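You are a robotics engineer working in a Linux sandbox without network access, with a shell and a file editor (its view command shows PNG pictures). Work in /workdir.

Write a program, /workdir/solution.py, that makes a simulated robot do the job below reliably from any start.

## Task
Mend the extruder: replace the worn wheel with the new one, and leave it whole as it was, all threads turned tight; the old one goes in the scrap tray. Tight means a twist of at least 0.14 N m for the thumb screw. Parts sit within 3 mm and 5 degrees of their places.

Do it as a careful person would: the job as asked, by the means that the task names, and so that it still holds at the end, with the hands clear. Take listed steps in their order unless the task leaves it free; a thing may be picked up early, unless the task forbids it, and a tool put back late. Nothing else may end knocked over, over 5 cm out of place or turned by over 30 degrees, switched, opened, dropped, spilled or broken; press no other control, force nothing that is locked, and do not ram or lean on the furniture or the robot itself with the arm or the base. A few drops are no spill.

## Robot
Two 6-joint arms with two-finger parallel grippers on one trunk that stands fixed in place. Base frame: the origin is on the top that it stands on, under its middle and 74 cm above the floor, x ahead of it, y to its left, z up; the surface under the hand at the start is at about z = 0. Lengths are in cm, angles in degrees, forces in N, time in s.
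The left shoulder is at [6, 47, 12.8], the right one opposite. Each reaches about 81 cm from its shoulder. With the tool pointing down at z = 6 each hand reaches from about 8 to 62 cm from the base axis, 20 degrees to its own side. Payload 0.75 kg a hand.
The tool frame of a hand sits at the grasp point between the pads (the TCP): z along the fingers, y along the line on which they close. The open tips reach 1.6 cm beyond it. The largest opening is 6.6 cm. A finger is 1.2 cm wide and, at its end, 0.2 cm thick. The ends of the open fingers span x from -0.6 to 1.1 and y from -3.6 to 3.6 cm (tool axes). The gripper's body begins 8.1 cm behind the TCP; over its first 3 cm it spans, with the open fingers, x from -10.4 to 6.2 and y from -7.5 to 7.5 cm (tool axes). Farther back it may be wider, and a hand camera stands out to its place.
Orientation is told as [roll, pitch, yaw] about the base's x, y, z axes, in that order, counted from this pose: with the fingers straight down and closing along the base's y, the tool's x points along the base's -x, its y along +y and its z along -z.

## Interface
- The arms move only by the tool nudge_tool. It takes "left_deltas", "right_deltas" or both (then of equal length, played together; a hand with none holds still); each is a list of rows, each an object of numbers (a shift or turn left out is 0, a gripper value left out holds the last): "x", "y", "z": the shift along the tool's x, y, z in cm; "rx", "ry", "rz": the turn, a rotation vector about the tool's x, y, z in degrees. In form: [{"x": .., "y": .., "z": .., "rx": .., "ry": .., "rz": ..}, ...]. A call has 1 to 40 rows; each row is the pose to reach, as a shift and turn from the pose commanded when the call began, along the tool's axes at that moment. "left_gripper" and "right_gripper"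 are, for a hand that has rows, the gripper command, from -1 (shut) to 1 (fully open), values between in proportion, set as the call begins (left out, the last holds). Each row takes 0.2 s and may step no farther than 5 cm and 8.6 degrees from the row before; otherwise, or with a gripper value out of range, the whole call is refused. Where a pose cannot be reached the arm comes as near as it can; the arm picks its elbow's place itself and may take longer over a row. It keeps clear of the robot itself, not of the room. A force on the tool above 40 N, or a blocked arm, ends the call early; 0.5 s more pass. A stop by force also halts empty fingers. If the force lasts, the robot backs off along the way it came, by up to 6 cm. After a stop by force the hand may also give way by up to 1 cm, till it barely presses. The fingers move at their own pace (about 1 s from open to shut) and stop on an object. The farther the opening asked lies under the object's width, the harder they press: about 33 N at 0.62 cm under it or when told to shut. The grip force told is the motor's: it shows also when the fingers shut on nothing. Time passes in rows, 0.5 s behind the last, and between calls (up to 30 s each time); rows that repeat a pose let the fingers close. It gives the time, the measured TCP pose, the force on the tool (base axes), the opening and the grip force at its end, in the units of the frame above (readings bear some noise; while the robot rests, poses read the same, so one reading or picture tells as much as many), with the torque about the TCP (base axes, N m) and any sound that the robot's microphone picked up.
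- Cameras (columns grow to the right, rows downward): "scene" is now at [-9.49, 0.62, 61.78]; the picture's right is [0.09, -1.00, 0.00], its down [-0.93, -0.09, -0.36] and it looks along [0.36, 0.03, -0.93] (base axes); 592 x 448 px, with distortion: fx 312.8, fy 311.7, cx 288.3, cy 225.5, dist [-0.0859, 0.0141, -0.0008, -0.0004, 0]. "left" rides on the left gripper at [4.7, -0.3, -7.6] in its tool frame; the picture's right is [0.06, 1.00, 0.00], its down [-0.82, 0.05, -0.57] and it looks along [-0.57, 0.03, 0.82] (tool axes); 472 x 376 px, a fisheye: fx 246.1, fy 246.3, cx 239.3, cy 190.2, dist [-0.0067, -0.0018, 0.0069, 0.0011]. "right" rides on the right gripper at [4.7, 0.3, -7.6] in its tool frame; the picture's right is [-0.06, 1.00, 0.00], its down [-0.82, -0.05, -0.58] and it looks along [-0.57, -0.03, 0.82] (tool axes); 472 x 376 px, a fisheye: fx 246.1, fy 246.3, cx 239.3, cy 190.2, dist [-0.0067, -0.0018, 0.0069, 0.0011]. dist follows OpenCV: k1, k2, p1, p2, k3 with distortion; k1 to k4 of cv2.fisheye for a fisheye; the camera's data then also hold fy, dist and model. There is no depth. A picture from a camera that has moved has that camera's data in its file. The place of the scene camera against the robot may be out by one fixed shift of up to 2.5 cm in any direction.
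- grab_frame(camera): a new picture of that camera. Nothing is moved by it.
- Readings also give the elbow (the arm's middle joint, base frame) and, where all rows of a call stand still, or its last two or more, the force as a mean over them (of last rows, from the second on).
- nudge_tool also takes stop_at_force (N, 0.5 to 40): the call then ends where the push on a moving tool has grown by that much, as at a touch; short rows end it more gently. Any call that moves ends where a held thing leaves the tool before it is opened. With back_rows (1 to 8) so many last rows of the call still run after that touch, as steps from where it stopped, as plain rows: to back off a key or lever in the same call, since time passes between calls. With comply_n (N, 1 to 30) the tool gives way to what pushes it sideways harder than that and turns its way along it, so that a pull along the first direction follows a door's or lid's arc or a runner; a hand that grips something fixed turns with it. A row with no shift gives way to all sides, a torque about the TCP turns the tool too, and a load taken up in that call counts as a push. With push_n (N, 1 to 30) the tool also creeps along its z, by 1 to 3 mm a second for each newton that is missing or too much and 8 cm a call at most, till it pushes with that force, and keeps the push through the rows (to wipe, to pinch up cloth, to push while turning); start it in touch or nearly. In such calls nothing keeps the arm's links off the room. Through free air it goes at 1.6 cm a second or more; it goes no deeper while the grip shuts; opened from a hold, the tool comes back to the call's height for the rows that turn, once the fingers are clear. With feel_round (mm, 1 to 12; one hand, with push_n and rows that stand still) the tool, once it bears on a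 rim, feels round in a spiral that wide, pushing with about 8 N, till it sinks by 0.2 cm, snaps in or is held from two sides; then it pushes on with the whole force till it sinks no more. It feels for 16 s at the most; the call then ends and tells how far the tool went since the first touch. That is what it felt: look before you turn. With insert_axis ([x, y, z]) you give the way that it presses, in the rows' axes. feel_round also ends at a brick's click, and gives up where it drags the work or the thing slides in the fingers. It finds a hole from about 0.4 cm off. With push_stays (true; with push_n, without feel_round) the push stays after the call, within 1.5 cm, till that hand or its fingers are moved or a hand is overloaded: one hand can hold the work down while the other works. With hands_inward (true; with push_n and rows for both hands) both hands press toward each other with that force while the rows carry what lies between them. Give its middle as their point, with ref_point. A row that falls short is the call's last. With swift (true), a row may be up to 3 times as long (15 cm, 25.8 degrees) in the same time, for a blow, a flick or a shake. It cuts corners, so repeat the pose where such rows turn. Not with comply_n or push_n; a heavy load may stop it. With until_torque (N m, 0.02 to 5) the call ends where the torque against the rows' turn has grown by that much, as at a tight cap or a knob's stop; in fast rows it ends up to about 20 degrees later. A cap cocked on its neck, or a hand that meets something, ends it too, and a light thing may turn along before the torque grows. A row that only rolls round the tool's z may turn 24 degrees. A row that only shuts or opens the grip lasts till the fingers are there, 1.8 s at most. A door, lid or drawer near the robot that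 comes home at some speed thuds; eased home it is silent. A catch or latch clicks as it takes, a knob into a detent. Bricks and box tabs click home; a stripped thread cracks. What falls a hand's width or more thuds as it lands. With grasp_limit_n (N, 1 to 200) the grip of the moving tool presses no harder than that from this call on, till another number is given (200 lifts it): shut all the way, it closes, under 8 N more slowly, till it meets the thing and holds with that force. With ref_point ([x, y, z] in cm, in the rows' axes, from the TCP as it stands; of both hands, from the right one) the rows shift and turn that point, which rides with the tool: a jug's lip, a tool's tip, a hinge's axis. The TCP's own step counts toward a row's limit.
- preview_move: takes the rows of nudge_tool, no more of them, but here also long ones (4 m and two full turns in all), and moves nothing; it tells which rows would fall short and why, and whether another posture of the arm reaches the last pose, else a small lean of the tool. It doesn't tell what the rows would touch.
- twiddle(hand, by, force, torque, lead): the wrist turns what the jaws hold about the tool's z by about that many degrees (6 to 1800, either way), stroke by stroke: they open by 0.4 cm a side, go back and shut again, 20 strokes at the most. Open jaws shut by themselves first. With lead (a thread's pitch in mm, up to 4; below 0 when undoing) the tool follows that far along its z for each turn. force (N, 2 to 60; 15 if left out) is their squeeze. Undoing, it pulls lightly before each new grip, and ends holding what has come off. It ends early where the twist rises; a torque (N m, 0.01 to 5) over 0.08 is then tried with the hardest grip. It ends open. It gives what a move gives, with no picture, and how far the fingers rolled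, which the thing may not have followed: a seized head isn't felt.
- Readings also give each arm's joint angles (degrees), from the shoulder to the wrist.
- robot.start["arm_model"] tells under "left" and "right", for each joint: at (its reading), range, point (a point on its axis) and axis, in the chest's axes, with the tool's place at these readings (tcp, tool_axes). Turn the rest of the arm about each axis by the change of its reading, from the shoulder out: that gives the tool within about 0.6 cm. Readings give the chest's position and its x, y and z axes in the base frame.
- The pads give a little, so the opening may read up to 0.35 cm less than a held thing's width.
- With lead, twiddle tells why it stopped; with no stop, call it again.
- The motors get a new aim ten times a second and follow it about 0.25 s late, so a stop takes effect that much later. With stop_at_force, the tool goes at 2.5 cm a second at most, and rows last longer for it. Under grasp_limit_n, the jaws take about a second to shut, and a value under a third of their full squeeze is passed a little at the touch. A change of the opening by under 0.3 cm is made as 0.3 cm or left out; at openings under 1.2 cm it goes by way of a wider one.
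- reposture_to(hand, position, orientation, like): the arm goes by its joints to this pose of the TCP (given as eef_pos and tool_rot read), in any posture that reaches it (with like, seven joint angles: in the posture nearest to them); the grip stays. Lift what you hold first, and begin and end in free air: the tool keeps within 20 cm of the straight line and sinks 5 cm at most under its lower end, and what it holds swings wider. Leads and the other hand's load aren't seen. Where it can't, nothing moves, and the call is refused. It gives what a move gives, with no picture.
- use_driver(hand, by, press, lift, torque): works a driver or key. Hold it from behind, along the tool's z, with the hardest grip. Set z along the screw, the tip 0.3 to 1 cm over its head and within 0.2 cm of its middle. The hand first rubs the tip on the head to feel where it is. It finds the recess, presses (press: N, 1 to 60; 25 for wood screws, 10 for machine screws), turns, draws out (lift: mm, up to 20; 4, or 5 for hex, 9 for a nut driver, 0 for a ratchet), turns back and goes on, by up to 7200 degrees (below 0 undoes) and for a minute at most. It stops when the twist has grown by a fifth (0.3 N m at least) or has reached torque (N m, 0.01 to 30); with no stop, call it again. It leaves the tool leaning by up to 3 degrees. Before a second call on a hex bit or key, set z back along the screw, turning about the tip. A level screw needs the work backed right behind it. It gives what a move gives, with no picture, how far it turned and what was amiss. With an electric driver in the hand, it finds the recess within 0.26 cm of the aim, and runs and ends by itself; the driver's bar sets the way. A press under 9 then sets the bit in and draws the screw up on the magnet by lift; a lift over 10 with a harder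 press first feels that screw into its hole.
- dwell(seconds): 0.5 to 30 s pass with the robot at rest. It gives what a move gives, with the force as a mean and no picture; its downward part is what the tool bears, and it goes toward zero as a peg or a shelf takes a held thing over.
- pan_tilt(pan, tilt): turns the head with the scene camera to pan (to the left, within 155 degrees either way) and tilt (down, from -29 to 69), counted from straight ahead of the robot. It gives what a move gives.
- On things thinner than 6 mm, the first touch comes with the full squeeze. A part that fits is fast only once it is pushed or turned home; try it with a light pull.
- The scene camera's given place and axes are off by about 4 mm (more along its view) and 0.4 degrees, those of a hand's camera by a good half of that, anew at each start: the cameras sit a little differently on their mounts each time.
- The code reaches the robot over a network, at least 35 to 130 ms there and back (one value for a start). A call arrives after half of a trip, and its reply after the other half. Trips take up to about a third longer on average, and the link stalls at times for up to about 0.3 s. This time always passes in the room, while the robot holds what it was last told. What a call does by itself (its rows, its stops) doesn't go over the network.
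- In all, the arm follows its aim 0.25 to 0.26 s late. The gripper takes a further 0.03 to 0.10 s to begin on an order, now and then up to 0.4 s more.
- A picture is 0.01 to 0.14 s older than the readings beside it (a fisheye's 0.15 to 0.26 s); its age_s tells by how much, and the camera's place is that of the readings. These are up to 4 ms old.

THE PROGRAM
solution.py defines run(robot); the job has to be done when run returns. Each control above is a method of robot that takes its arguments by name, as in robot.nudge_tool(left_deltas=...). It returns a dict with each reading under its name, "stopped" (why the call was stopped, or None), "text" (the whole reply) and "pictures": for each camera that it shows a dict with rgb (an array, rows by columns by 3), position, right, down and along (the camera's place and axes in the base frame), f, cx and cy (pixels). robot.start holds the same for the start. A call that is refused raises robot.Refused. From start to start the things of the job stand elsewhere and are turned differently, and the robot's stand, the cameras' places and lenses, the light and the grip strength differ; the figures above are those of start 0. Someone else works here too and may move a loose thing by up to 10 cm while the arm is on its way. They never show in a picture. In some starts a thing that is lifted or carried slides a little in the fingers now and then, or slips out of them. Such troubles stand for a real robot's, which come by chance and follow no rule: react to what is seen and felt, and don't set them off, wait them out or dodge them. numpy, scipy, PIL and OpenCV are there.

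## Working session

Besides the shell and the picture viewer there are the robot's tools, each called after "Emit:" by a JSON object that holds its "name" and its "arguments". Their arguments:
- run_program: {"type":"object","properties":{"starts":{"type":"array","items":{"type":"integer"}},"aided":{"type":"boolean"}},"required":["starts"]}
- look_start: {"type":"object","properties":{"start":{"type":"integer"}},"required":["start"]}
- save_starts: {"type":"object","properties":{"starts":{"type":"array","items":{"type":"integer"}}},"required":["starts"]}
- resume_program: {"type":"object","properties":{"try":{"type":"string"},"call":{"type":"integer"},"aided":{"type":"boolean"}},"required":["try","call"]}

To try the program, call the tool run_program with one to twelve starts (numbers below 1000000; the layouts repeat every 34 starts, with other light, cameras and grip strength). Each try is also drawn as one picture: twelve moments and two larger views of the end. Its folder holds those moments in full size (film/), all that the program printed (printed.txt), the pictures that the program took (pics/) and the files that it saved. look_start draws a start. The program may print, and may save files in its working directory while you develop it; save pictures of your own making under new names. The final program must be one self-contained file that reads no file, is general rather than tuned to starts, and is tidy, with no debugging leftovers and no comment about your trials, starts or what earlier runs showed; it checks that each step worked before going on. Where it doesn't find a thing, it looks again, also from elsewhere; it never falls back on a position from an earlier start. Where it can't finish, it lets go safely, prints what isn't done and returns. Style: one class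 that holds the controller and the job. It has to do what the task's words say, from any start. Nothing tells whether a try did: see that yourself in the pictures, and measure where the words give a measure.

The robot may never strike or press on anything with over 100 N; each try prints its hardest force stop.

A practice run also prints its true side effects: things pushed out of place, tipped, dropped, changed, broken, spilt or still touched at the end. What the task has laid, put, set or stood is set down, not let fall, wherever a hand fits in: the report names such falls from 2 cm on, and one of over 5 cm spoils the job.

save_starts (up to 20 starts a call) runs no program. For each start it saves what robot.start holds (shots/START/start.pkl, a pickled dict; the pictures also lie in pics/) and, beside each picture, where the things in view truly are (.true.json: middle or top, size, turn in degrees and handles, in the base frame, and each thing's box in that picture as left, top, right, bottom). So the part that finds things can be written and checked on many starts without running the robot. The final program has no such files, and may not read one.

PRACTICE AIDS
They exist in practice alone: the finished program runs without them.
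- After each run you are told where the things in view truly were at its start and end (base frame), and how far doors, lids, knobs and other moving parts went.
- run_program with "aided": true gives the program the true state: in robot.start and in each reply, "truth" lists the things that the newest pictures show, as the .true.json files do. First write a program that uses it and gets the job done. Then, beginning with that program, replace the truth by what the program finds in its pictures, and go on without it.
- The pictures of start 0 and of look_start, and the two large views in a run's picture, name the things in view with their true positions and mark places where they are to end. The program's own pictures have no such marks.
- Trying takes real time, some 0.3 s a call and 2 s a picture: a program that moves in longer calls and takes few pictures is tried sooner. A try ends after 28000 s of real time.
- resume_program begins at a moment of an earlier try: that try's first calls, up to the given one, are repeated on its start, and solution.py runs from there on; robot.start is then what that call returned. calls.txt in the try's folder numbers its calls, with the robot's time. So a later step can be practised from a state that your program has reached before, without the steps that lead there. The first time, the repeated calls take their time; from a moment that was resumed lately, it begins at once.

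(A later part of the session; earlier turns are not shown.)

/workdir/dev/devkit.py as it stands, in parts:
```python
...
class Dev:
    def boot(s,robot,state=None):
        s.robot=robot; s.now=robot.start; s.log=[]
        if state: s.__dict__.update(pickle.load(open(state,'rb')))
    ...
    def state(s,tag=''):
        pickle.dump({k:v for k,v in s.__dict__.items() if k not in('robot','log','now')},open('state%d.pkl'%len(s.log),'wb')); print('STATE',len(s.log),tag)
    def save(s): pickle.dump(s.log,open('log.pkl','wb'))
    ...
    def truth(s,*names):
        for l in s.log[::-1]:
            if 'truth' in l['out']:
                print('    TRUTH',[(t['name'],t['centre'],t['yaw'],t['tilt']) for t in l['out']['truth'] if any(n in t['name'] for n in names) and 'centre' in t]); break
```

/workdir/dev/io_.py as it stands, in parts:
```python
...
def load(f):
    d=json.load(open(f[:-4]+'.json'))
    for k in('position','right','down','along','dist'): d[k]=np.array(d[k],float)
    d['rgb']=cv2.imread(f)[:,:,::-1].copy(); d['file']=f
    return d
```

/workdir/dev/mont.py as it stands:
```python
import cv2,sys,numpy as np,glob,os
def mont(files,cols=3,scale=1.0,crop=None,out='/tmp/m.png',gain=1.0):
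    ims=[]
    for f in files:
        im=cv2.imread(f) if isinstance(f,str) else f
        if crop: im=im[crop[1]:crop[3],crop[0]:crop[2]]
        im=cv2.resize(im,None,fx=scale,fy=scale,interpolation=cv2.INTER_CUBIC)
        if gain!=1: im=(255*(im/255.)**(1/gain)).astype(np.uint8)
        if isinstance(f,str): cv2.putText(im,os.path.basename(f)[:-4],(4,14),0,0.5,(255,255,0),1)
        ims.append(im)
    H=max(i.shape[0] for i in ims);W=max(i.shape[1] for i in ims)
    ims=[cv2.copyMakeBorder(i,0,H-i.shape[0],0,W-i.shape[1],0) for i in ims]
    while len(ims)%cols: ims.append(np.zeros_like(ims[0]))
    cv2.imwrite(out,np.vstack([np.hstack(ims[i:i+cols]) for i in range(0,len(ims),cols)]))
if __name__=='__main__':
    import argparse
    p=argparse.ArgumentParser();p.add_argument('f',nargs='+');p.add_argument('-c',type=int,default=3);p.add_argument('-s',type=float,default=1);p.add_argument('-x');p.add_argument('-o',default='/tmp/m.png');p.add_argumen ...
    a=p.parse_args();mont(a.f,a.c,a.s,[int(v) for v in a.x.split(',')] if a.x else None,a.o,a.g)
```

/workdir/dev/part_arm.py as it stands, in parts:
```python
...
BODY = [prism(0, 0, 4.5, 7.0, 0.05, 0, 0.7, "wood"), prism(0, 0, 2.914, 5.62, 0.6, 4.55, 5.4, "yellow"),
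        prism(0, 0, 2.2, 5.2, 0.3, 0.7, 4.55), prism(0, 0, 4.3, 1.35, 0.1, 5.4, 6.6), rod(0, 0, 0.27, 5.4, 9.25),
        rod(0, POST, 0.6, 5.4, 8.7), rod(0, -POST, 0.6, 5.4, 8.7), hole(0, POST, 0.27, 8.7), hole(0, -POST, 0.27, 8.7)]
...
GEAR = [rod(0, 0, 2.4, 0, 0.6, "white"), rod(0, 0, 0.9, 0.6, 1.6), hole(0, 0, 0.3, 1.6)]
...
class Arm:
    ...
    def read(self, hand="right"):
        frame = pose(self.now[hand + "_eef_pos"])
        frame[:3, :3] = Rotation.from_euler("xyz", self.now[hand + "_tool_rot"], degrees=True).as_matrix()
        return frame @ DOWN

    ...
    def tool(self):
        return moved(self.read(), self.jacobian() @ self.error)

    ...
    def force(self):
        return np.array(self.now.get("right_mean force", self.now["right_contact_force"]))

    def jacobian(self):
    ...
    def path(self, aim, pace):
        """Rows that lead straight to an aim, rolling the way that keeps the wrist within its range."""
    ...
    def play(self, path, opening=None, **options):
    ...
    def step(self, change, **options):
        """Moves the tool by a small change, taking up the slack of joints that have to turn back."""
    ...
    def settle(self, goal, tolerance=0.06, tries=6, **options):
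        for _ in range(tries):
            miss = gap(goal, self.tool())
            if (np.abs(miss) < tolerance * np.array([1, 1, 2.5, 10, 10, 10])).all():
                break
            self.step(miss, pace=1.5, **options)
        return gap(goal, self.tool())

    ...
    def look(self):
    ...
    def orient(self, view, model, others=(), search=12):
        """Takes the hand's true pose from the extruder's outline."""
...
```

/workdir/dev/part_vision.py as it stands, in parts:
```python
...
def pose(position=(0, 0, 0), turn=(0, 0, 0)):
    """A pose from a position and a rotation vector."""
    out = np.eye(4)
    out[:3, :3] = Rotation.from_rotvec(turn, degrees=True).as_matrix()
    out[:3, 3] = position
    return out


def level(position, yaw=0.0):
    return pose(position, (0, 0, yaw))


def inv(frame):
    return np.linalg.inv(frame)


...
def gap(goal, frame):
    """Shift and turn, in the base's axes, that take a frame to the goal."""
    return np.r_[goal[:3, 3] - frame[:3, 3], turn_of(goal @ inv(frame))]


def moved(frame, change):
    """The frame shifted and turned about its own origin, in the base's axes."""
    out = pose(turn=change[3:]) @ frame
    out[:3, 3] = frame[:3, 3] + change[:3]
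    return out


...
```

```bash
cd /workdir; cat runs/015_start1/printed.txt | cut -c1-700; python3 dev/mont.py runs/015_start1/pics/*_right.png -c 5 -s 1.5 -x 120,0,370,280 -g 1.2
```

```text
[ 0.04  0.01  0.14  0.23  0.27 -0.06]
  6 over     t 391.6 [12.07 -5.87 11.78] [-0.63  0.06] 99.2 F [ 0.  -0.2 -3.1] T [-0.06, -0.01, -0.03] w 1.67 33.0 
    TRUTH [('reduction gear', [12.1, -6.3, 10.2], -78.0, 0)]
  8 push     t 394.4 [12.1  -5.39 11.55] [-1.17 -1.87] 99.2 F [0.36 1.09 3.84] T [0.05, -0.06, 0.0] w 1.67 32.9 
    TXT []
    TRUTH [('reduction gear', [12.2, -5.8, 10.0], -78.0, 2)]
 10 feel     t 404.7 [12.84 -6.01 11.53] [-1.21 -2.6 ] 99.2 F [-0.43  0.19  9.77] T [-0.03, 0.05, 0.0] w 1.67 33.1 
    TXT ['the right tool went since the first touch: [0.74, -0.62, -0.01]']
    TRUTH [('reduction gear', [12.9, -6.4, 10.0], -78.0, 1)]
 12 push     t 407.4 [12.82 -6.05 11.52] [-1.31 -2.59] 99.3 F [2.09 4.7  9.71] T [0.02, 0.04, 0.01] w 1.67 33.0 
    TXT []
    TRUTH [('reduction gear', [12.9, -6.4, 10.0], -78.0, 1)]
 14 wiggle   t 410.9 [12.65 -6.2  11.53] [-1.11 -2.27] 99.7 F [0.4 2.6 9.3] T [-0.09, 0.11, 0.06] w 1.67 33.2 
    TXT []
    TRUTH [('reduction gear', [12.7, -6.6, 10.0], -78.0, 1)]
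 17 up       t 413.3 [12.6  -6.16 14.05] [-1.1  -2.17] 99.2 F [-0.1  0.1 -3.1] T [0.08, -0.07, 0.0] w 2.99 0.1 
  orient 18 0.94 232 [ 1.58  1.14 -0.76 -3.92 -0.35  1.31] [ 0.27  0.42 -0.49 -0.8  -3.67  1.16]
    TRUTH [('reduction gear', [12.3, -8.5, 7.6], -58.0, 44)]
STATE 18 gear on
  part 22 [ 21.44 -14.07  -0.1 ] 1.5 0.93 101 in hand [ 0.06 -0.39  7.64] [ -0.3   -0.32 -88.79]
[ 0.01  0.04  0.03 -0.11 -0.12 -0.46]
 24 hover    t 420.4 [ 21.44 -14.42   3.27] [ 0.13 -0.12] 92.0 F [-2.1 -1.8  0.8] T [0.09, -0.04, -0.02] w 3.98 0.1 
  part 25 [ 21.44 -14.05  -0.09] 1.6 0.98 102 in hand [-0.36 -0.02  3.36] [ -0.1   -0.07 -90.43]
[ 0.05  0.06 -0.08  0.1  -0.08  0.03]
 29 down     t 424.8 [ 21.39 -14.41   1.78] [ 0.11 -0.01] 91.5 F [ 0.5  2.7 -1.2] T [0.02, -0.05, 0.02] w 3.98 0.0 
  part 30 [ 21.42 -14.07  -0.05] 1.6 0.98 101 in hand [-0.34 -0.04  1.83] [ -0.01  -0.06 -89.96]
 31 shut     t 426.1 [ 21.39 -14.4    1.78] [ 0.01 -0.11] 91.5 F [ 1.78  3.89 -0.39] T [-0.11, 0.03, -0.01] w 2.27 33.2 
  part 32 [ 21.39 -14.07  -0.04] 1.5 0.99 78 in hand [-0.33 -0.    1.83] [  0.06   0.05 -90.05]
  part 34 [ 21.35 -14.31   3.55] 1.3 0.95 74 in hand [-0.34 -0.    1.84] [  0.02   0.45 -90.05]
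    TRUTH [('extruder bridge', [21.3, -14.3, 4.0], -89.0, 0), ('thumb screw', [21.2, -9.7, 4.5], -150.0, 0), ('thumb screw', [21.3, -18.9, 4.5], -135.0, 0)]
  orient 37 0.93 129 [ 1.49  1.05 -0.76 -3.85 -0.28  1.36] [ 0.32  0.4  -0.43 -0.69 -3.71  0.87]
[-0.07 -0.05 -0.03 -0.13  0.12 -0.19]
 43 over     t 437.4 [12.06 -6.29 12.32] [-0.42 -0.41] 90.2 F [ 0.6  2.8 -2.8] T [-0.09, -0.01, 0.03] w 2.27 32.9 
  orient 44 0.95 151 [ 1.52  1.13 -0.89 -3.9  -0.24  1.55] [ 0.3   0.42 -0.43 -0.73 -3.66  1.05]
[ 0.01 -0.02  0.07  0.07 -0.06 -0.13]
 48 over     t 441.8 [11.98 -6.32 11.52] [-0.24 -0.2 ] 90.2 F [-1.5 -3.4 -1.4] T [0.07, -0.03, 0.0] w 2.27 32.3 
  orient 49 0.94 153 [ 1.5   1.   -0.74 -3.95 -0.38  1.54] [ 0.31  0.38 -0.42 -0.62 -3.71  1.15]
[12.01 -6.01  9.69]
    TRUTH [('extruder bridge', [12.0, -6.0, 10.0], -90.0, 0), ('thumb screw', [12.0, -1.4, 10.5], -151.0, 0), ('thumb screw', [12.0, -10.6, 10.5], -136.0, 0)]
STATE 49 
```

View /tmp/m.png

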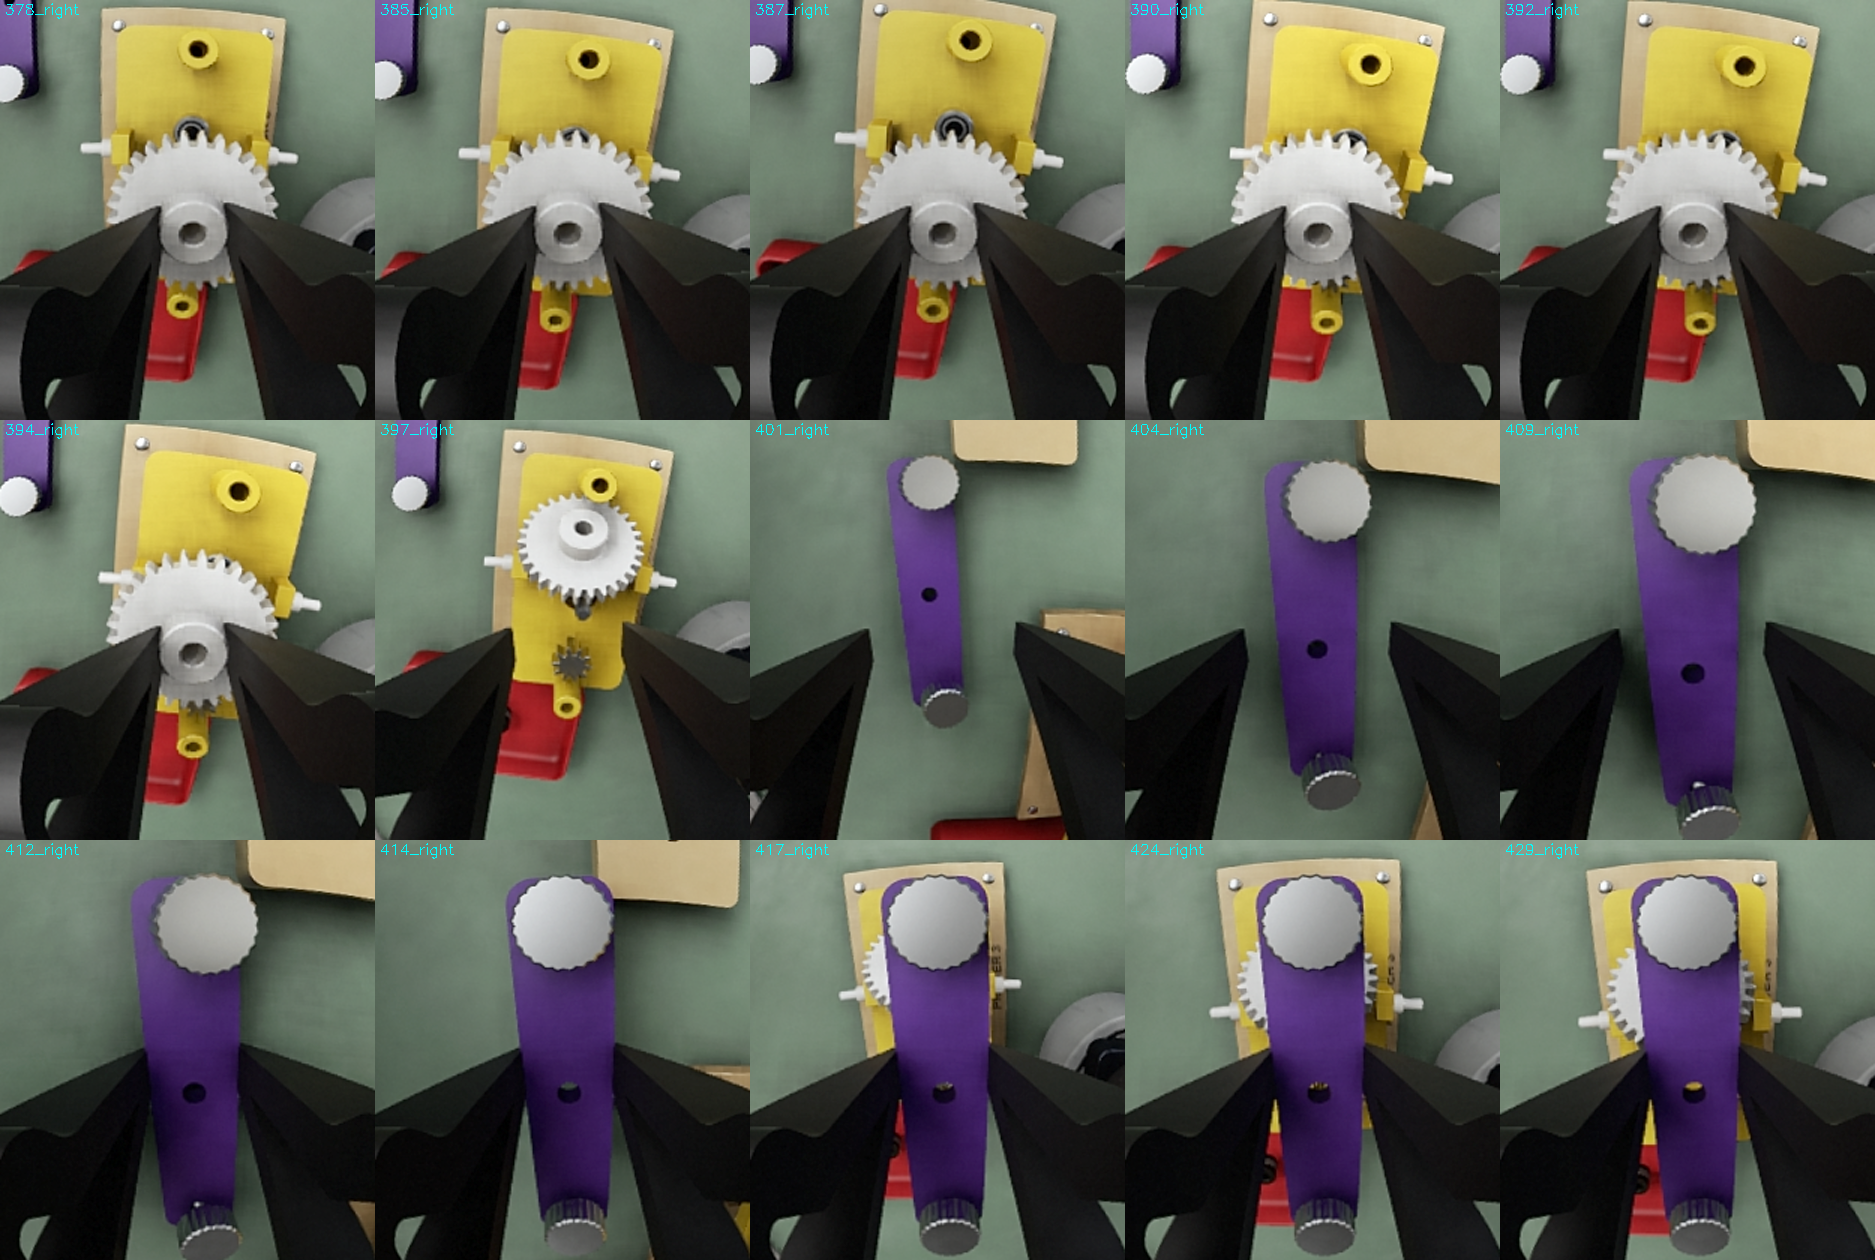

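```bash
cd /workdir; cat > dev/t10.py <<'E'
from dbg import *
from part_arm import *
a=Arm.__new__(Arm); a.arm=pickle.load(open('/workdir/shots/1/start.pkl','rb'))['arm_model']['right']
f=lambda x:' '.join('%5.2f'%v for v in x)
for run in sys.argv[1:]:
    L=pickle.load(open('/workdir/runs/%s/log.pkl'%run,'rb')); prev=None
    for i,l in enumerate(L):
        if 'right_eef_pos' not in l['out']: continue
        a.now=l['out']; R=a.read(); J=a.jacobian()
        if prev is not None and l['name']=='nudge_tool' and 'right_deltas' in l['args']:
            r=l['args']['right_deltas'][-1]; aim=l['cmd']@pose([r.get(k,0) for k in 'xyz'],[r.get(k,0) for k in('rx','ry','rz')])
            dc=np.linalg.solve(J,gap(aim,l['cmd'])); dq=np.linalg.solve(J,gap(R,prev)); sl=np.linalg.solve(J,gap(aim,R))
            if np.abs(dc).max()<9: print('%3d cmd %s | moved %s | slack %s | %s n%d'%(i+1,f(dc),f(dq),f(sl),f(R[:3,3]),len(l['args']['right_deltas'])))
            else: print('%3d'%(i+1),' '*84,'slack',f(sl),'|',f(R[:3,3]))
        prev=R
E
cd dev; python3 t10.py 014_start1 015_start1
```

```text
  2 cmd -0.00 -0.00  0.00  0.00 -0.00 -0.00 | moved -0.01  0.85  1.20  0.06 -2.04 -0.17 | slack  0.01 -0.85 -1.20 -0.06  2.04  0.17 | 11.75 -6.30  9.05 n10
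  3 cmd -0.00 -0.00  0.00  0.00 -0.00 -0.00 | moved  0.06  0.61  0.76 -0.07 -1.38  0.00 | slack -0.06 -0.61 -0.76  0.07  1.38 -0.00 | 11.74 -6.29  8.25 n10
  5 cmd -0.00  0.00 -0.00  0.00  0.00 -0.00 | moved -0.00  0.17  0.04  0.03 -0.31 -0.03 | slack  0.00 -0.17 -0.04 -0.03  0.31  0.03 | 11.75 -6.22  8.11 n1
  7 cmd -0.00 -2.77 -2.18 -0.08  2.60  0.21 | moved -0.02 -0.50 -1.77  0.23  2.42  0.06 | slack  0.02 -2.43 -0.46 -0.33  0.49  0.19 | 11.69 -6.06  9.34 n3
  9 cmd -0.00 -0.92 -1.79 -0.07  2.60  0.20 | moved  0.00 -0.81 -1.84 -0.07  2.63  0.21 | slack  0.02 -2.41 -0.59 -0.33  0.51  0.17 | 11.70 -6.00 10.83 n2
 11 cmd -0.00 -0.80 -1.84 -0.06  2.63  0.20 | moved  0.06 -0.71 -2.02  0.06  2.64  0.23 | slack -0.04 -2.35 -0.60 -0.44  0.54  0.14 | 11.63 -5.90 12.36 n2
 13 cmd -0.11 -0.27 -2.60  0.11  5.20 -0.24 | moved  0.03 -0.14 -2.79 -0.02  5.28  0.01 | slack -0.19 -2.35 -0.63 -0.28  0.55 -0.16 | 11.50 -6.42 13.92 n2
 14                                                                                      slack -0.20 -0.99 -0.17 -0.19  0.60  0.03 |  9.61 -28.22 14.50
 15                                                                                      slack  0.36  0.08  0.06 -0.49 -0.06  0.93 |  9.06 -28.18  6.50
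 17 cmd  0.76  4.66  2.01 -0.87 -6.74  2.46 | moved  1.01  4.57  1.89 -0.98 -6.55  2.88 | slack -0.06  0.19  0.16 -0.32 -0.25  0.02 |  9.15 -27.92  4.19 n3
 18 cmd -0.32  0.14 -0.02 -0.23  0.61  0.10 | moved -0.02  0.03  0.19 -0.15 -0.16  0.36 | slack -0.36  0.31 -0.05 -0.40  0.52 -0.24 |  9.18 -28.01  4.10 n2
 19 cmd -0.29  0.12 -0.72 -0.09  0.35 -0.24 | moved -0.39  0.53 -0.22 -0.06  0.41 -0.32 | slack -0.09 -0.10 -0.55 -0.44  0.42 -0.15 |  9.30 -28.11  4.01 n2
 21 cmd  0.18  2.84  2.05  0.35 -5.36 -0.36 | moved  0.54  2.83  1.48  0.17 -5.27  0.25 | slack -0.46 -0.15  0.05 -0.26  0.38 -0.71 |  9.23 -27.82  2.51 n3
 22 cmd -0.37 -0.08 -0.68 -0.21  0.65 -0.07 | moved -0.37  0.06 -0.05  0.14  0.04 -0.57 | slack -0.20 -0.29 -0.59 -0.62  0.99  0.10 |  9.32 -27.82  2.51 n2
 23 cmd -0.01 -1.87 -0.04 -0.34  0.60  0.46 | moved -0.29 -0.37 -0.10 -0.26  0.74  0.23 | slack  0.09 -1.77 -0.53 -0.47  0.36  0.34 |  9.44 -27.97  2.67 n2
 24 cmd  0.30  1.78  0.69 -0.01 -0.71  0.18 | moved  0.59  0.21  0.17 -0.53 -0.48  0.74 | slack -0.21 -0.22  0.00  0.10  0.13 -0.22 |  9.38 -27.96  2.53 n2
 26 cmd -0.00  0.00 -0.00  0.00  0.00 -0.00 | moved -0.01 -0.00  0.03  0.00 -0.03 -0.01 | slack -0.20 -0.22 -0.02  0.10  0.16 -0.21 |  9.38 -27.97  2.52 n1
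 28                                                                                      slack  0.15 -1.53 -0.89 -0.09  0.76  0.39 |  9.34 -28.47  5.72
 30                                                                                      slack -0.07 -1.06 -0.91  0.05  0.24 -0.04 |  9.20 -28.59 14.66
 31                                                                                      slack  0.33 -1.14  0.20  0.10 -0.31  0.16 | 11.33 -6.28 14.70
 33 cmd -0.20  1.76  1.53 -0.26 -3.03 -6.84 | moved -0.06  1.45  1.32  0.05 -3.02 -6.79 | slack  0.00 -0.87  0.52 -0.11 -0.36  0.02 | 11.44 -5.87 12.98 n3
 34 cmd -0.17 -2.05  0.69 -0.34 -0.62  0.12 | moved -0.02  0.03  0.60 -0.47 -0.44 -0.01 | slack -0.15 -2.95  0.49  0.03 -0.53  0.14 | 11.59 -6.04 12.65 n2
 35 cmd -0.15 -0.91  0.08  0.14 -0.19  0.16 | moved -0.22 -1.00  0.22  0.09 -0.35  0.14 | slack -0.07 -2.62  0.19  0.06 -0.32  0.18 | 11.72 -6.05 13.26 n2
 36 cmd  0.09  0.09 -0.87  0.00  0.67  0.07 | moved  0.02 -0.05 -0.31 -0.03  0.45  0.06 | slack -0.01 -2.47 -0.39  0.10 -0.09  0.19 | 11.71 -6.06 13.45 n2
 37 cmd  0.07  2.38  0.63  0.05 -0.40 -0.02 | moved  0.02  0.22  0.35  0.05 -0.34 -0.01 | slack  0.04 -0.33 -0.07  0.09 -0.15  0.19 | 11.67 -6.10 13.12 n3
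 38 cmd  0.04 -0.08 -0.66 -0.00  0.05  0.01 | moved  0.01  0.03 -0.02  0.03 -0.11  0.10 | slack  0.07 -0.44 -0.71  0.06  0.01  0.11 | 11.66 -6.05 13.11 n2
 40 cmd  0.03  0.38  1.54 -0.02 -1.25 -0.08 | moved -0.01  0.19  1.14  0.10 -1.21 -0.12 | slack  0.11 -0.28 -0.28 -0.06 -0.03  0.14 | 11.62 -6.19 12.40 n2
 41 cmd  0.04 -0.02 -0.66 -0.14  0.39  0.12 | moved -0.01 -0.03 -0.00 -0.06  0.22  0.02 | slack  0.16 -0.27 -0.94 -0.14  0.14  0.24 | 11.63 -6.27 12.42 n2
 42 cmd  0.05  0.01 -0.40 -0.07 -0.06  0.09 | moved  0.04  0.05 -0.52 -0.23  0.09  0.22 | slack  0.17 -0.29 -0.83  0.02 -0.00  0.12 | 11.71 -6.06 12.64 n2
 43 cmd  0.01 -0.02  1.03  0.15 -0.32 -0.13 | moved  0.11  0.02  0.57 -0.02 -0.49 -0.01 | slack  0.06 -0.34 -0.35  0.18  0.17 -0.00 | 11.62 -6.16 12.34 n2
 44 cmd -0.11 -0.05 -0.65  0.16  0.40 -0.08 | moved -0.04  0.03 -0.04  0.05  0.23 -0.04 | slack -0.01 -0.42 -0.96  0.29  0.33 -0.05 | 11.62 -6.22 12.34 n2
 45 cmd -0.07 -0.07 -0.42  0.12  0.13 -0.06 | moved  0.01  0.02 -0.80  0.04  0.59  0.03 | slack -0.08 -0.49 -0.60  0.37 -0.12 -0.13 | 11.63 -6.03 12.73 n2
  2 cmd -0.09 -0.30 -0.48 -0.16 -0.35  0.09 | moved -0.21  0.00 -0.15 -0.03 -0.07 -0.21 | slack -0.08 -2.48 -0.51  0.19 -0.42  0.12 | 11.88 -6.34 12.16 n2
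  3 cmd  0.13 -0.31  0.05 -0.14 -0.23  0.31 | moved -0.05 -0.35 -0.00  0.17 -0.44 -0.02 | slack  0.10 -2.42 -0.47 -0.12 -0.23  0.45 | 11.89 -6.18 12.42 n2
  4 cmd  0.18  0.04  0.64 -0.33  0.62  0.38 | moved  0.03 -0.08  0.18 -0.10  0.14  0.67 | slack  0.27 -2.31 -0.03 -0.37  0.27  0.11 | 11.88 -6.32 12.38 n2
  5 cmd  0.15  2.22 -0.69 -0.21  0.12 -0.30 | moved  0.35  0.30  0.02 -0.52  0.27 -0.07 | slack -0.01 -0.41 -0.72 -0.05  0.11 -0.14 | 11.78 -6.42 12.15 n2
  6 cmd -0.20 -1.74 -0.15  0.32 -0.49 -0.26 | moved -0.01 -0.01 -0.11 -0.00 -0.20 -0.02 | slack -0.20 -2.14 -0.76  0.27 -0.18 -0.37 | 11.81 -6.30 12.21 n2
  8 cmd  0.00  0.00 -0.00 -0.00  0.00 -0.00 | moved  0.03 -0.26  0.88  0.05 -2.62 -0.01 | slack -0.23 -1.89 -1.57  0.23  2.38 -0.37 | 11.87 -5.83 11.98 n10
 10 cmd  0.00  0.00 -0.00 -0.00  0.00 -0.00 | moved -1.27 -1.29  1.91  0.27 -1.33 -1.33 | slack  1.27  1.29 -1.91 -0.27  1.33  1.33 | 12.60 -6.44 11.95 n10
 12 cmd -0.00 -0.00  0.00  0.00 -0.00 -0.00 | moved  0.08 -0.09  0.15 -0.10 -0.09  0.01 | slack -0.08  0.09 -0.15  0.10  0.09 -0.01 | 12.57 -6.48 11.94 n10
 14 cmd -0.00  0.00 -0.00  0.00  0.00 -0.00 | moved  0.14 -0.09  0.10  0.11  0.36 -0.38 | slack -0.14  0.09 -0.10 -0.11 -0.36  0.38 | 12.40 -6.63 11.95 n14
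 16 cmd -0.00 -0.00  0.00  0.00 -0.00 -0.00 | moved -0.01  0.02  0.03 -0.05  0.03  0.30 | slack  0.01 -0.02 -0.03  0.05 -0.03 -0.30 | 12.42 -6.66 11.92 n1
 17 cmd  0.00 -2.88 -4.18 -0.09  4.78  0.30 | moved  0.12 -1.04 -3.56  0.01  4.62  0.29 | slack -0.10 -1.85 -0.66 -0.06  0.13 -0.29 | 12.31 -6.61 14.46 n3
 19                                                                                      slack -0.07  0.02 -0.45  0.15  0.00 -0.21 | 11.70 -6.62 15.67
 20                                                                                      slack -0.48 -1.49 -0.12 -0.01 -0.05 -0.58 | 20.81 -14.34 13.92
 21                                                                                      slack -0.21  0.17  0.10 -0.01 -0.43 -0.62 | 20.73 -14.27  7.99
 23 cmd -0.57  4.47  3.44  0.06 -7.98 -2.33 | moved -0.48  4.36  3.60  0.44 -8.42 -2.39 | slack -0.29  0.31 -0.10 -0.39  0.01 -0.35 | 20.97 -14.50  3.75 n4
 24 cmd -0.06  0.08 -0.62 -0.77  0.50  0.79 | moved -0.17  0.04 -0.01 -0.56  0.19  0.08 | slack -0.09  0.34 -0.71 -0.60  0.32  0.36 | 21.17 -14.68  3.72 n2
 26 cmd  0.10  2.00  1.63  0.02 -3.40  0.37 | moved -0.02  1.68  1.24 -0.31 -2.90  0.53 | slack  0.03  0.60 -0.31 -0.09 -0.17  0.23 | 21.23 -14.87  2.17 n3
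 27 cmd  0.13  0.31 -0.68  0.17  0.45  0.11 | moved  0.19  0.40  0.06  0.19 -0.07  0.16 | slack -0.02  0.21 -1.05 -0.11  0.36  0.18 | 21.04 -14.88  1.90 n2
 28 cmd -0.06 -0.08 -0.53 -0.00  0.18 -0.06 | moved -0.00  0.09 -0.62  0.03  0.45  0.00 | slack -0.08  0.05 -0.91 -0.14  0.09  0.12 | 21.14 -14.65  2.10 n2
 29 cmd -0.07 -2.21  1.09 -0.01 -0.55 -0.10 | moved -0.05 -0.31  0.14 -0.00 -0.04 -0.05 | slack -0.10 -1.84  0.04 -0.15 -0.42  0.06 | 21.16 -14.68  2.24 n2
 31 cmd  0.00  0.00 -0.00 -0.00  0.00  0.00 | moved  0.03 -0.06  0.09 -0.05 -0.17  0.06 | slack -0.14 -1.79 -0.04 -0.10 -0.25  0.00 | 21.16 -14.67  2.24 n1
 33 cmd -0.00 -4.07 -3.33 -0.31  7.38  0.59 | moved -0.06 -3.76 -2.82 -0.08  7.13  0.18 | slack -0.08 -1.91 -0.81 -0.32  0.09  0.40 | 21.02 -14.89  5.83 n3
 35                                                                                      slack -0.04 -1.37 -1.49 -0.00  0.51  0.07 | 20.41 -14.72 14.26
 36                                                                                      slack -0.24 -0.00 -0.52  0.13 -0.27 -0.38 | 11.30 -6.58 15.54
 38 cmd -0.56  1.40  4.29  0.12 -4.98 -1.55 | moved -0.30  1.05  4.07  0.02 -5.18 -1.11 | slack -0.47  0.30 -0.25  0.24 -0.08 -0.83 | 11.50 -6.82 12.75 n4
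 39 cmd -0.25  0.28 -0.63  0.01  0.39 -0.06 | moved -0.33  0.33  0.06  0.06 -0.05 -0.35 | slack -0.12  0.25 -0.94  0.19  0.37 -0.11 | 11.71 -6.86 12.49 n2
 40 cmd  0.08 -0.06 -0.39 -0.04  0.15  0.29 | moved  0.04  0.24 -0.56 -0.04  0.51  0.08 | slack -0.08 -0.05 -0.77  0.20  0.00  0.11 | 11.71 -6.76 12.60 n2
 41 cmd  0.03 -2.25  1.04  0.02 -0.55  0.16 | moved -0.11 -0.25  0.35  0.14 -0.30  0.23 | slack  0.05 -2.05 -0.09  0.08 -0.25  0.04 | 11.73 -6.83 12.60 n2
 42 cmd  0.14 -0.04 -0.66 -0.13 -0.04 -0.04 | moved -0.06  0.00 -0.20  0.03  0.01 -0.17 | slack  0.26 -2.08 -0.56 -0.08 -0.30  0.17 | 11.78 -6.74 12.70 n2
 43 cmd  0.21 -0.05  0.01 -0.17 -0.06  0.13 | moved  0.16 -0.05 -0.04 -0.27 -0.15 -0.07 | slack  0.24 -2.08 -0.51  0.03 -0.21  0.35 | 11.77 -6.67 12.75 n2
 45 cmd  0.01  2.19  1.58  0.18 -1.18 -0.07 | moved  0.11  0.20  1.08  0.11 -1.18  0.11 | slack  0.11 -0.14  0.06  0.09 -0.23  0.19 | 11.64 -6.79 12.07 n3
 46 cmd -0.09  0.12 -0.68  0.04  0.00 -0.08 | moved  0.00  0.16  0.04  0.09 -0.08 -0.13 | slack  0.01 -0.18 -0.66  0.04 -0.15  0.24 | 11.61 -6.78 11.94 n2
 47 cmd -0.10 -0.04 -0.11 -0.05  0.42  0.04 | moved -0.01  0.04 -0.05 -0.00  0.02 -0.01 | slack -0.08 -0.26 -0.71 -0.01  0.26  0.29 | 11.62 -6.76 11.94 n2
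 48 cmd -0.09 -0.08 -0.05 -0.05  0.06  0.06 | moved -0.09  0.05 -0.09 -0.00  0.05 -0.09 | slack -0.08 -0.38 -0.67 -0.06  0.27  0.44 | 11.69 -6.74 11.95 n2
```

```bash
cd /workdir; cat > solution.py <<'E'
import sys,time; sys.path.insert(0,'/workdir/dev')
from part_arm import *
from devkit import *
class X(Dev,Arm):
    def __init__(s): pass
    def runup(s,change,back,shape):
        J=s.jacobian(); end=moved(s.aim,change); b=J@np.array(back)
        return s.play([inv(s.aim)@moved(end,b*k) for k in shape])
def run(robot):
  a=X(); a.boot(robot,'/workdir/runs/014_start1/state46.pkl')
  try:
    a.now=pickle.load(open('/workdir/runs/014_start1/log.pkl','rb'))[-2]['out']
    held=a.held; goal=level((12,-6,9.9),96)@inv(held)
    for back,shape in (((.7,-3.4,-2,.9,2.4,.9),(.6,1,1,.5,0,0)),((.7,-3.4,-2,.9,2.4,.9),(.6,1,1,.75,.5,.3,.15,.05,0,0)),((1.2,-4,-3,1.6,3.6,1.5),(.5,1,1,.66,.33,0,0))):
        print(back,shape)
        ch=np.zeros(6)
        for k in range(9):
            a.runup(ch,back,shape); m=gap(goal,a.tool()); print('  ',k,m); ch=m*(1 if k<2 else .6 if k>4 else 0)
    v=a.look(); a.orient(v,BODY,[(GEAR,a.tool()@held)]); print((a.tool()@held)[:3,3]); a.truth('gear')
    a.state()
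  finally: a.save()
E
```

```text
(no output)
```

Emit:
{"name": "resume_program", "arguments": {"try": "014_start1", "call": 324, "aided": true}}

```text
start 1: the program ran to its end; ended at 443 s after 28 calls; force stops 0; side effects: ex gear is still touched; picture: runs/016_start1/film.png
truly, at the start (base frame, cm): new wheel middle [5.5, -21.0, 0.8], turned 63.0 degrees; reduction gear middle [12.0, -6.0, 7.8], turned -90.0 degrees; extruder bridge middle [12.0, -6.0, 9.1], turned -90.0 degrees; thumb screw middle [12.0, -1.4, 9.6], turned -90.0 degrees; thumb screw middle [12.0, -10.6, 9.6], turned -90.0 degrees; scrap top [16.5, 5.8, 0.4], turned 177.0 degrees; leaflet middle [42.1, -32.0, 13.3], turned 90.0 degrees; screw block middle [18.0, -24.0, 0.9], turned -90.0 degrees; leaflet middle [41.5, 16.1, 13.3], turned -84.0 degrees
truly, at the end (base frame, cm): reduction gear middle [11.9, -6.0, 10.8], turned -81.0 degrees; extruder bridge middle [21.4, -14.1, 0.4], turned -89.0 degrees; thumb screw middle [21.2, -9.5, 1.3], turned -149.0 degrees; thumb screw middle [21.3, -18.6, 1.3], turned -135.0 degrees; worn wheel middle [15.9, 5.8, 1.2], turned -92.0 degrees; scrap top [16.5, 5.8, 0.4], turned 177.0 degrees; scrap tray middle [16.5, 5.8, 1.3], turned 177.0 degrees; screw block middle [18.0, -24.0, 0.9], turned -90.0 degrees; leaflet middle [41.5, 16.1, 13.3], turned -84.0 degrees; leaflet middle [42.1, -32.0, 13.3], turned 90.0 degrees
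(0.7, -3.4, -2, 0.9, 2.4, 0.9) (0.6, 1, 1, 0.5, 0, 0)
   0 [ 0.25 -0.37 -0.36 -0.5  -0.35  0.11]
   1 [-0.08  0.11  0.1  -0.14  0.08  0.07]
   2 [-0.04 -0.   -0.03  0.19  0.02 -0.28]
   3 [-0.08 -0.14 -0.03  0.21 -0.07 -0.18]
   4 [ 0.01 -0.16 -0.04  0.2  -0.17  0.02]
   5 [ 0.01  0.05 -0.07  0.09  0.01 -0.29]
   6 [-0.07 -0.03 -0.14  0.17  0.03  0.13]
   7 [ 0.07 -0.    0.   -0.03  0.   -0.11]
   8 [ 0.17 -0.18  0.06 -0.15  0.09 -0.11]
(0.7, -3.4, -2, 0.9, 2.4, 0.9) (0.6, 1, 1, 0.75, 0.5, 0.3, 0.15, 0.05, 0, 0)
   0 [ 0.05 -0.2   0.11 -0.23 -0.03 -0.02]
   1 [ 0.06  0.05  0.    0.27 -0.06  0.11]
   2 [-0.1   0.1  -0.   -0.22  0.07 -0.22]
   3 [-0.09  0.05 -0.1   0.01 -0.1  -0.1 ]
   4 [-0.09 -0.01 -0.11 -0.15  0.19 -0.  ]
   5 [-0.07  0.06 -0.08 -0.12 -0.01 -0.01]
   6 [-0.14  0.    0.04 -0.06  0.3  -0.01]
   7 [-0.06  0.02 -0.03 -0.01 -0.1   0.1 ]
   8 [ 0.05  0.09  0.16  0.09  0.   -0.32]
(1.2, -4, -3, 1.6, 3.6, 1.5) (0.5, 1, 1, 0.66, 0.33, 0, 0)
   0 [ 0.1   0.02  0.01 -0.11 -0.02 -0.32]
   1 [-0.11  0.16 -0.05  0.05  0.11  0.2 ]
   2 [ 0.2  -0.12 -0.06  0.17 -0.16  0.22]
   3 [ 0.19 -0.17 -0.05  0.08 -0.08 -0.18]
   4 [ 0.16 -0.18 -0.04  0.19 -0.26  0.23]
   5 [ 0.13  0.   -0.   -0.01 -0.3   0.29]
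   6 [ 0.13 -0.09  0.05 -0.13 -0.01 -0.12]
   7 [-0.08 -0.03 -0.06  0.39 -0.04  0.04]
   8 [ 0.1  -0.12 -0.02 -0.24 -0.03 -0.01]
[11.88 -5.87  9.97]
    TRUTH [('reduction gear', [11.9, -6.0, 10.8], -81.0, 0)]
STATE 28
```

```bash
cd /workdir; cat > solution.py <<'E'
import sys,time; sys.path.insert(0,'/workdir/dev')
from part_arm import *
from devkit import *
class X(Dev,Arm):
    def __init__(s): pass
def run(robot):
  a=X(); a.boot(robot,'/workdir/runs/014_start1/state46.pkl')
  try:
    a.now=pickle.load(open('/workdir/runs/014_start1/log.pkl','rb'))[-2]['out']
    held=a.held@pose((-.0,0,0)); held[:3,3]+=(.04,0,-.1)
    part=lambda:(a.tool()@held)[:3,3]-(12,-6,9.2)
    for off in ((0,0),(0,0),(.1,0),(0,.1),(-.1,0),(0,-.1),(.2,0),(0,.2),(-.2,0),(0,-.2),(.15,.15),(-.15,-.15)):
        at=lambda z:level((12+off[0],-6+off[1],9.2+z),96)@inv(held)
        a.settle(at(.9),tolerance=.1,tries=3); print('OFF',off,part())
        stalls=0
        for k in range(7):
            z=part()[2]; a.step(gap(at(z-.35),a.tool()),rest=1); print('     ',part(),a.force())
            if part()[2]<-.45: break
            stalls+=z-part()[2]<.12 and z<.25
            if stalls==2: break
        if part()[2]>-.45:
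            a.truth('x')
            t=np.arange(1,25); r=.35*t/24
            a.play([inv(a.aim)@pose((r_*np.cos(t_*.8),r_*np.sin(t_*.8),0))@a.aim for r_,t_ in zip(r,t)]+[np.eye(4)]); print('   spiral',part(),a.force())
            z=part()[2]; a.step(np.array([0,0,-.35,0,0,0])); print('     ',part(),a.force())
        print('   IN' if part()[2]<-.4 else '   MISS')
        a.step(np.array([0,0,1.2-part()[2],0,0,0]))
    v=a.look(); a.orient(v,BODY,[(GEAR,a.tool()@held)]); print((a.tool()@held)[:3,3]); a.truth('gear')
    a.state()
  finally: a.save()
E
```

```text
(no output)
```

Emit:
{"name": "resume_program", "arguments": {"try": "014_start1", "call": 324, "aided": true}}

```text
start 1: the program ran to its end; ended at 499 s after 84 calls; force stops 0; side effects: ex gear is still touched; picture: runs/017_start1/film.png
truly, at the start (base frame, cm): new wheel middle [5.5, -21.0, 0.8], turned 63.0 degrees; reduction gear middle [12.0, -6.0, 7.8], turned -90.0 degrees; extruder bridge middle [12.0, -6.0, 9.1], turned -90.0 degrees; thumb screw middle [12.0, -1.4, 9.6], turned -90.0 degrees; thumb screw middle [12.0, -10.6, 9.6], turned -90.0 degrees; scrap top [16.5, 5.8, 0.4], turned 177.0 degrees; leaflet middle [42.1, -32.0, 13.3], turned 90.0 degrees; screw block middle [18.0, -24.0, 0.9], turned -90.0 degrees; leaflet middle [41.5, 16.1, 13.3], turned -84.0 degrees
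truly, at the end (base frame, cm): reduction gear middle [11.9, -6.1, 10.4], turned -81.0 degrees; extruder bridge middle [21.4, -14.1, 0.4], turned -89.0 degrees; thumb screw middle [21.2, -9.5, 1.3], turned -149.0 degrees; thumb screw middle [21.3, -18.6, 1.3], turned -135.0 degrees; worn wheel middle [15.9, 5.8, 1.2], turned -92.0 degrees; scrap top [16.5, 5.8, 0.4], turned 177.0 degrees; scrap tray middle [16.5, 5.8, 1.3], turned 177.0 degrees; screw block middle [18.0, -24.0, 0.9], turned -90.0 degrees; leaflet middle [41.5, 16.1, 13.3], turned -84.0 degrees; leaflet middle [42.1, -32.0, 13.3], turned 90.0 degrees
.18 0.45]
      [-0.01  0.04  0.14] [ 0.5  5.1 -0.1]
      [-0.03  0.15 -0.08] [ 0.6 -3.1  6. ]
      [-0.02  0.08 -0.72] [ 1.4 -0.4  2.1]
   IN
OFF (-0.1, 0) [-0.01  0.09  0.94]
      [-0.09 -0.1   0.56] [ 0.7  5.8 -0.4]
      [-0.25 -0.12  0.01] [-0.8 -5.9 -0.2]
      [-0.19  0.11 -0.03] [-0.4  0.2 16.7]
      [-0.19  0.14 -0.03] [-1.5 -0.3 19.3]
    TRUTH [('extruder bridge', [21.4, -14.1, 0.4], -89.0, 0)]
   spiral [-0.17  0.15 -0.02] [-1.   0.6 14.1]
      [-0.17  0.19 -0.03] [-0.8 -3.6 24.8]
   MISS
OFF (0, -0.1) [-0.04 -0.02  1.02]
      [-0.01 -0.2   0.44] [0.  4.  0.6]
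      [-0.   -0.22 -0.  ] [-0.6 -1.5 16. ]
      [-0.01  0.01 -0.9 ] [0.8 4.4 1.9]
   IN
OFF (0.2, 0) [ 0.22 -0.02  0.85]
      [ 0.22 -0.21  0.13] [0.5 1.2 1.9]
      [ 0.24 -0.08 -0.03] [-0.4 -1.1 17.4]
      [ 0.24  0.02 -0.02] [-1.7 -6.7 14.5]
      [ 0.25  0.12 -0.03] [-0.3 -5.3 17.3]
    TRUTH [('extruder bridge', [21.4, -14.1, 0.4], -89.0, 0)]
   spiral [0.29 0.4  0.  ] [ 0.8 -2.1 17.9]
      [ 0.29  0.44 -0.01] [ 0.2 -6.9 28.7]
   MISS
OFF (0, 0.2) [0.02 0.23 0.72]
      [-0.04  0.03 -0.44] [1.1 2.  1.5]
      [-0.03  0.04 -1.08] [0.4 2.3 0.2]
   IN
OFF (-0.2, 0) [-0.14  0.04  0.69]
      [-0.21 -0.13  0.43] [ 0.9  5.  -0.4]
      [-0.23 -0.07  0.01] [-1.6 -2.3  1.8]
      [-0.23  0.07 -0.03] [ 0.5 -0.6 18. ]
      [-0.22  0.09 -0.04] [-1.1 -3.4 16.5]
    TRUTH [('extruder bridge', [21.4, -14.1, 0.4], -89.0, 0)]
   spiral [-0.22  0.13 -0.03] [ 0.2 -0.8 15.1]
      [-0.22  0.14 -0.01] [-0.6 -5.  26.8]
   MISS
OFF (0, -0.2) [ 0.08 -0.26  0.83]
      [-0.04 -0.34  0.35] [1.4 4.2 0. ]
      [-0.07 -0.33 -0.02] [-0.2 -1.8 14.6]
      [-0.05 -0.2  -0.  ] [-0.9 -4.5 21.6]
      [-0.    0.02 -1.16] [0.1 5.9 4. ]
   IN
OFF (0.15, 0.15) [0.15 0.19 1.02]
      [0.16 0.11 0.5 ] [-0.4 -2.3 -0.6]
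      [ 0.15  0.09 -0.02] [-0.4  0.9  7.9]
      [ 0.15  0.11 -0.02] [ 0.6 -1.  15. ]
      [ 0.17  0.31 -0.02] [-1.3 -7.6 11.5]
    TRUTH [('extruder bridge', [21.4, -14.1, 0.4], -89.0, 0)]
   spiral [ 0.24  0.59 -0.02] [-0.3 -1.6 11.4]
      [ 0.24  0.6  -0.03] [-1.  -3.7 17.4]
   MISS
OFF (-0.15, -0.15) [-0.29 -0.24  0.55]
      [-0.26 -0.17 -0.01] [0.  0.  9.2]
      [-0.24  0.02 -0.03] [-0.8 -0.6 17.7]
      [-0.23  0.03 -0.03] [-2.1  1.4 19.8]
    TRUTH [('extruder bridge', [21.4, -14.1, 0.4], -89.0, 0)]
   spiral [-0.2   0.04 -0.03] [-1.  -0.9 14.8]
      [-0.19  0.06 -0.05] [-2.4 -3.9 26.2]
   MISS
[11.87 -6.12  9.62]
    TRUTH [('reduction gear', [11.9, -6.2, 10.4], -81.0, 0)]
STATE 84
```

```bash
cd /workdir; grep -v TRUTH runs/017_start1/printed.txt | cut -c1-200; tail -2 runs/017_start1/printed.txt
```

```text
OFF (0, 0) [-0.03  0.01  0.78]
      [-0.11 -0.15  0.37] [-0.5  1.1  1. ]
      [ 0.02 -0.06 -0.06] [0.5 1.3 1.1]
      [-0.02 -0.03 -0.58] [-0.6  1.6  2.8]
   IN
OFF (0, 0) [ 0.   -0.07  0.71]
      [-0.03 -0.06  0.49] [ 1.4  4.5 -0.6]
      [-0.03 -0.07  0.03] [ 0.2 -4.1  0.6]
      [-0.04 -0.02 -0.5 ] [1.7 0.9 2.6]
   IN
OFF (0.1, 0) [0.02 0.06 0.96]
      [ 0.04 -0.01  0.61] [ 0.   5.1 -0.7]
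      [ 0.17 -0.1  -0.  ] [-0.7 -1.6  7.4]
      [ 0.19 -0.03  0.01] [ 1.  -1.9 18.1]
      [ 0.17  0.07 -0.01] [-0.6 -3.8 20.3]
   spiral [0.15 0.15 0.  ] [ 1.   0.4 17.4]
      [ 0.14  0.22 -0.03] [-0.3 -4.7 24.3]
   MISS
OFF (0, 0.1) [0.01 0.18 0.45]
      [-0.01  0.04  0.14] [ 0.5  5.1 -0.1]
      [-0.03  0.15 -0.08] [ 0.6 -3.1  6. ]
      [-0.02  0.08 -0.72] [ 1.4 -0.4  2.1]
   IN
OFF (-0.1, 0) [-0.01  0.09  0.94]
      [-0.09 -0.1   0.56] [ 0.7  5.8 -0.4]
      [-0.25 -0.12  0.01] [-0.8 -5.9 -0.2]
      [-0.19  0.11 -0.03] [-0.4  0.2 16.7]
      [-0.19  0.14 -0.03] [-1.5 -0.3 19.3]
   spiral [-0.17  0.15 -0.02] [-1.   0.6 14.1]
      [-0.17  0.19 -0.03] [-0.8 -3.6 24.8]
   MISS
OFF (0, -0.1) [-0.04 -0.02  1.02]
      [-0.01 -0.2   0.44] [0.  4.  0.6]
      [-0.   -0.22 -0.  ] [-0.6 -1.5 16. ]
      [-0.01  0.01 -0.9 ] [0.8 4.4 1.9]
   IN
OFF (0.2, 0) [ 0.22 -0.02  0.85]
      [ 0.22 -0.21  0.13] [0.5 1.2 1.9]
      [ 0.24 -0.08 -0.03] [-0.4 -1.1 17.4]
      [ 0.24  0.02 -0.02] [-1.7 -6.7 14.5]
      [ 0.25  0.12 -0.03] [-0.3 -5.3 17.3]
   spiral [0.29 0.4  0.  ] [ 0.8 -2.1 17.9]
      [ 0.29  0.44 -0.01] [ 0.2 -6.9 28.7]
   MISS
OFF (0, 0.2) [0.02 0.23 0.72]
      [-0.04  0.03 -0.44] [1.1 2.  1.5]
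      [-0.03  0.04 -1.08] [0.4 2.3 0.2]
   IN
OFF (-0.2, 0) [-0.14  0.04  0.69]
      [-0.21 -0.13  0.43] [ 0.9  5.  -0.4]
      [-0.23 -0.07  0.01] [-1.6 -2.3  1.8]
      [-0.23  0.07 -0.03] [ 0.5 -0.6 18. ]
      [-0.22  0.09 -0.04] [-1.1 -3.4 16.5]
   spiral [-0.22  0.13 -0.03] [ 0.2 -0.8 15.1]
      [-0.22  0.14 -0.01] [-0.6 -5.  26.8]
   MISS
OFF (0, -0.2) [ 0.08 -0.26  0.83]
      [-0.04 -0.34  0.35] [1.4 4.2 0. ]
      [-0.07 -0.33 -0.02] [-0.2 -1.8 14.6]
      [-0.05 -0.2  -0.  ] [-0.9 -4.5 21.6]
      [-0.    0.02 -1.16] [0.1 5.9 4. ]
   IN
OFF (0.15, 0.15) [0.15 0.19 1.02]
      [0.16 0.11 0.5 ] [-0.4 -2.3 -0.6]
      [ 0.15  0.09 -0.02] [-0.4  0.9  7.9]
      [ 0.15  0.11 -0.02] [ 0.6 -1.  15. ]
      [ 0.17  0.31 -0.02] [-1.3 -7.6 11.5]
   spiral [ 0.24  0.59 -0.02] [-0.3 -1.6 11.4]
      [ 0.24  0.6  -0.03] [-1.  -3.7 17.4]
   MISS
OFF (-0.15, -0.15) [-0.29 -0.24  0.55]
      [-0.26 -0.17 -0.01] [0.  0.  9.2]
      [-0.24  0.02 -0.03] [-0.8 -0.6 17.7]
      [-0.23  0.03 -0.03] [-2.1  1.4 19.8]
   spiral [-0.2   0.04 -0.03] [-1.  -0.9 14.8]
      [-0.19  0.06 -0.05] [-2.4 -3.9 26.2]
   MISS
[11.87 -6.12  9.62]
STATE 84 
    TRUTH [('reduction gear', [11.9, -6.2, 10.4], -81.0, 0)]
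STATE 84 
```

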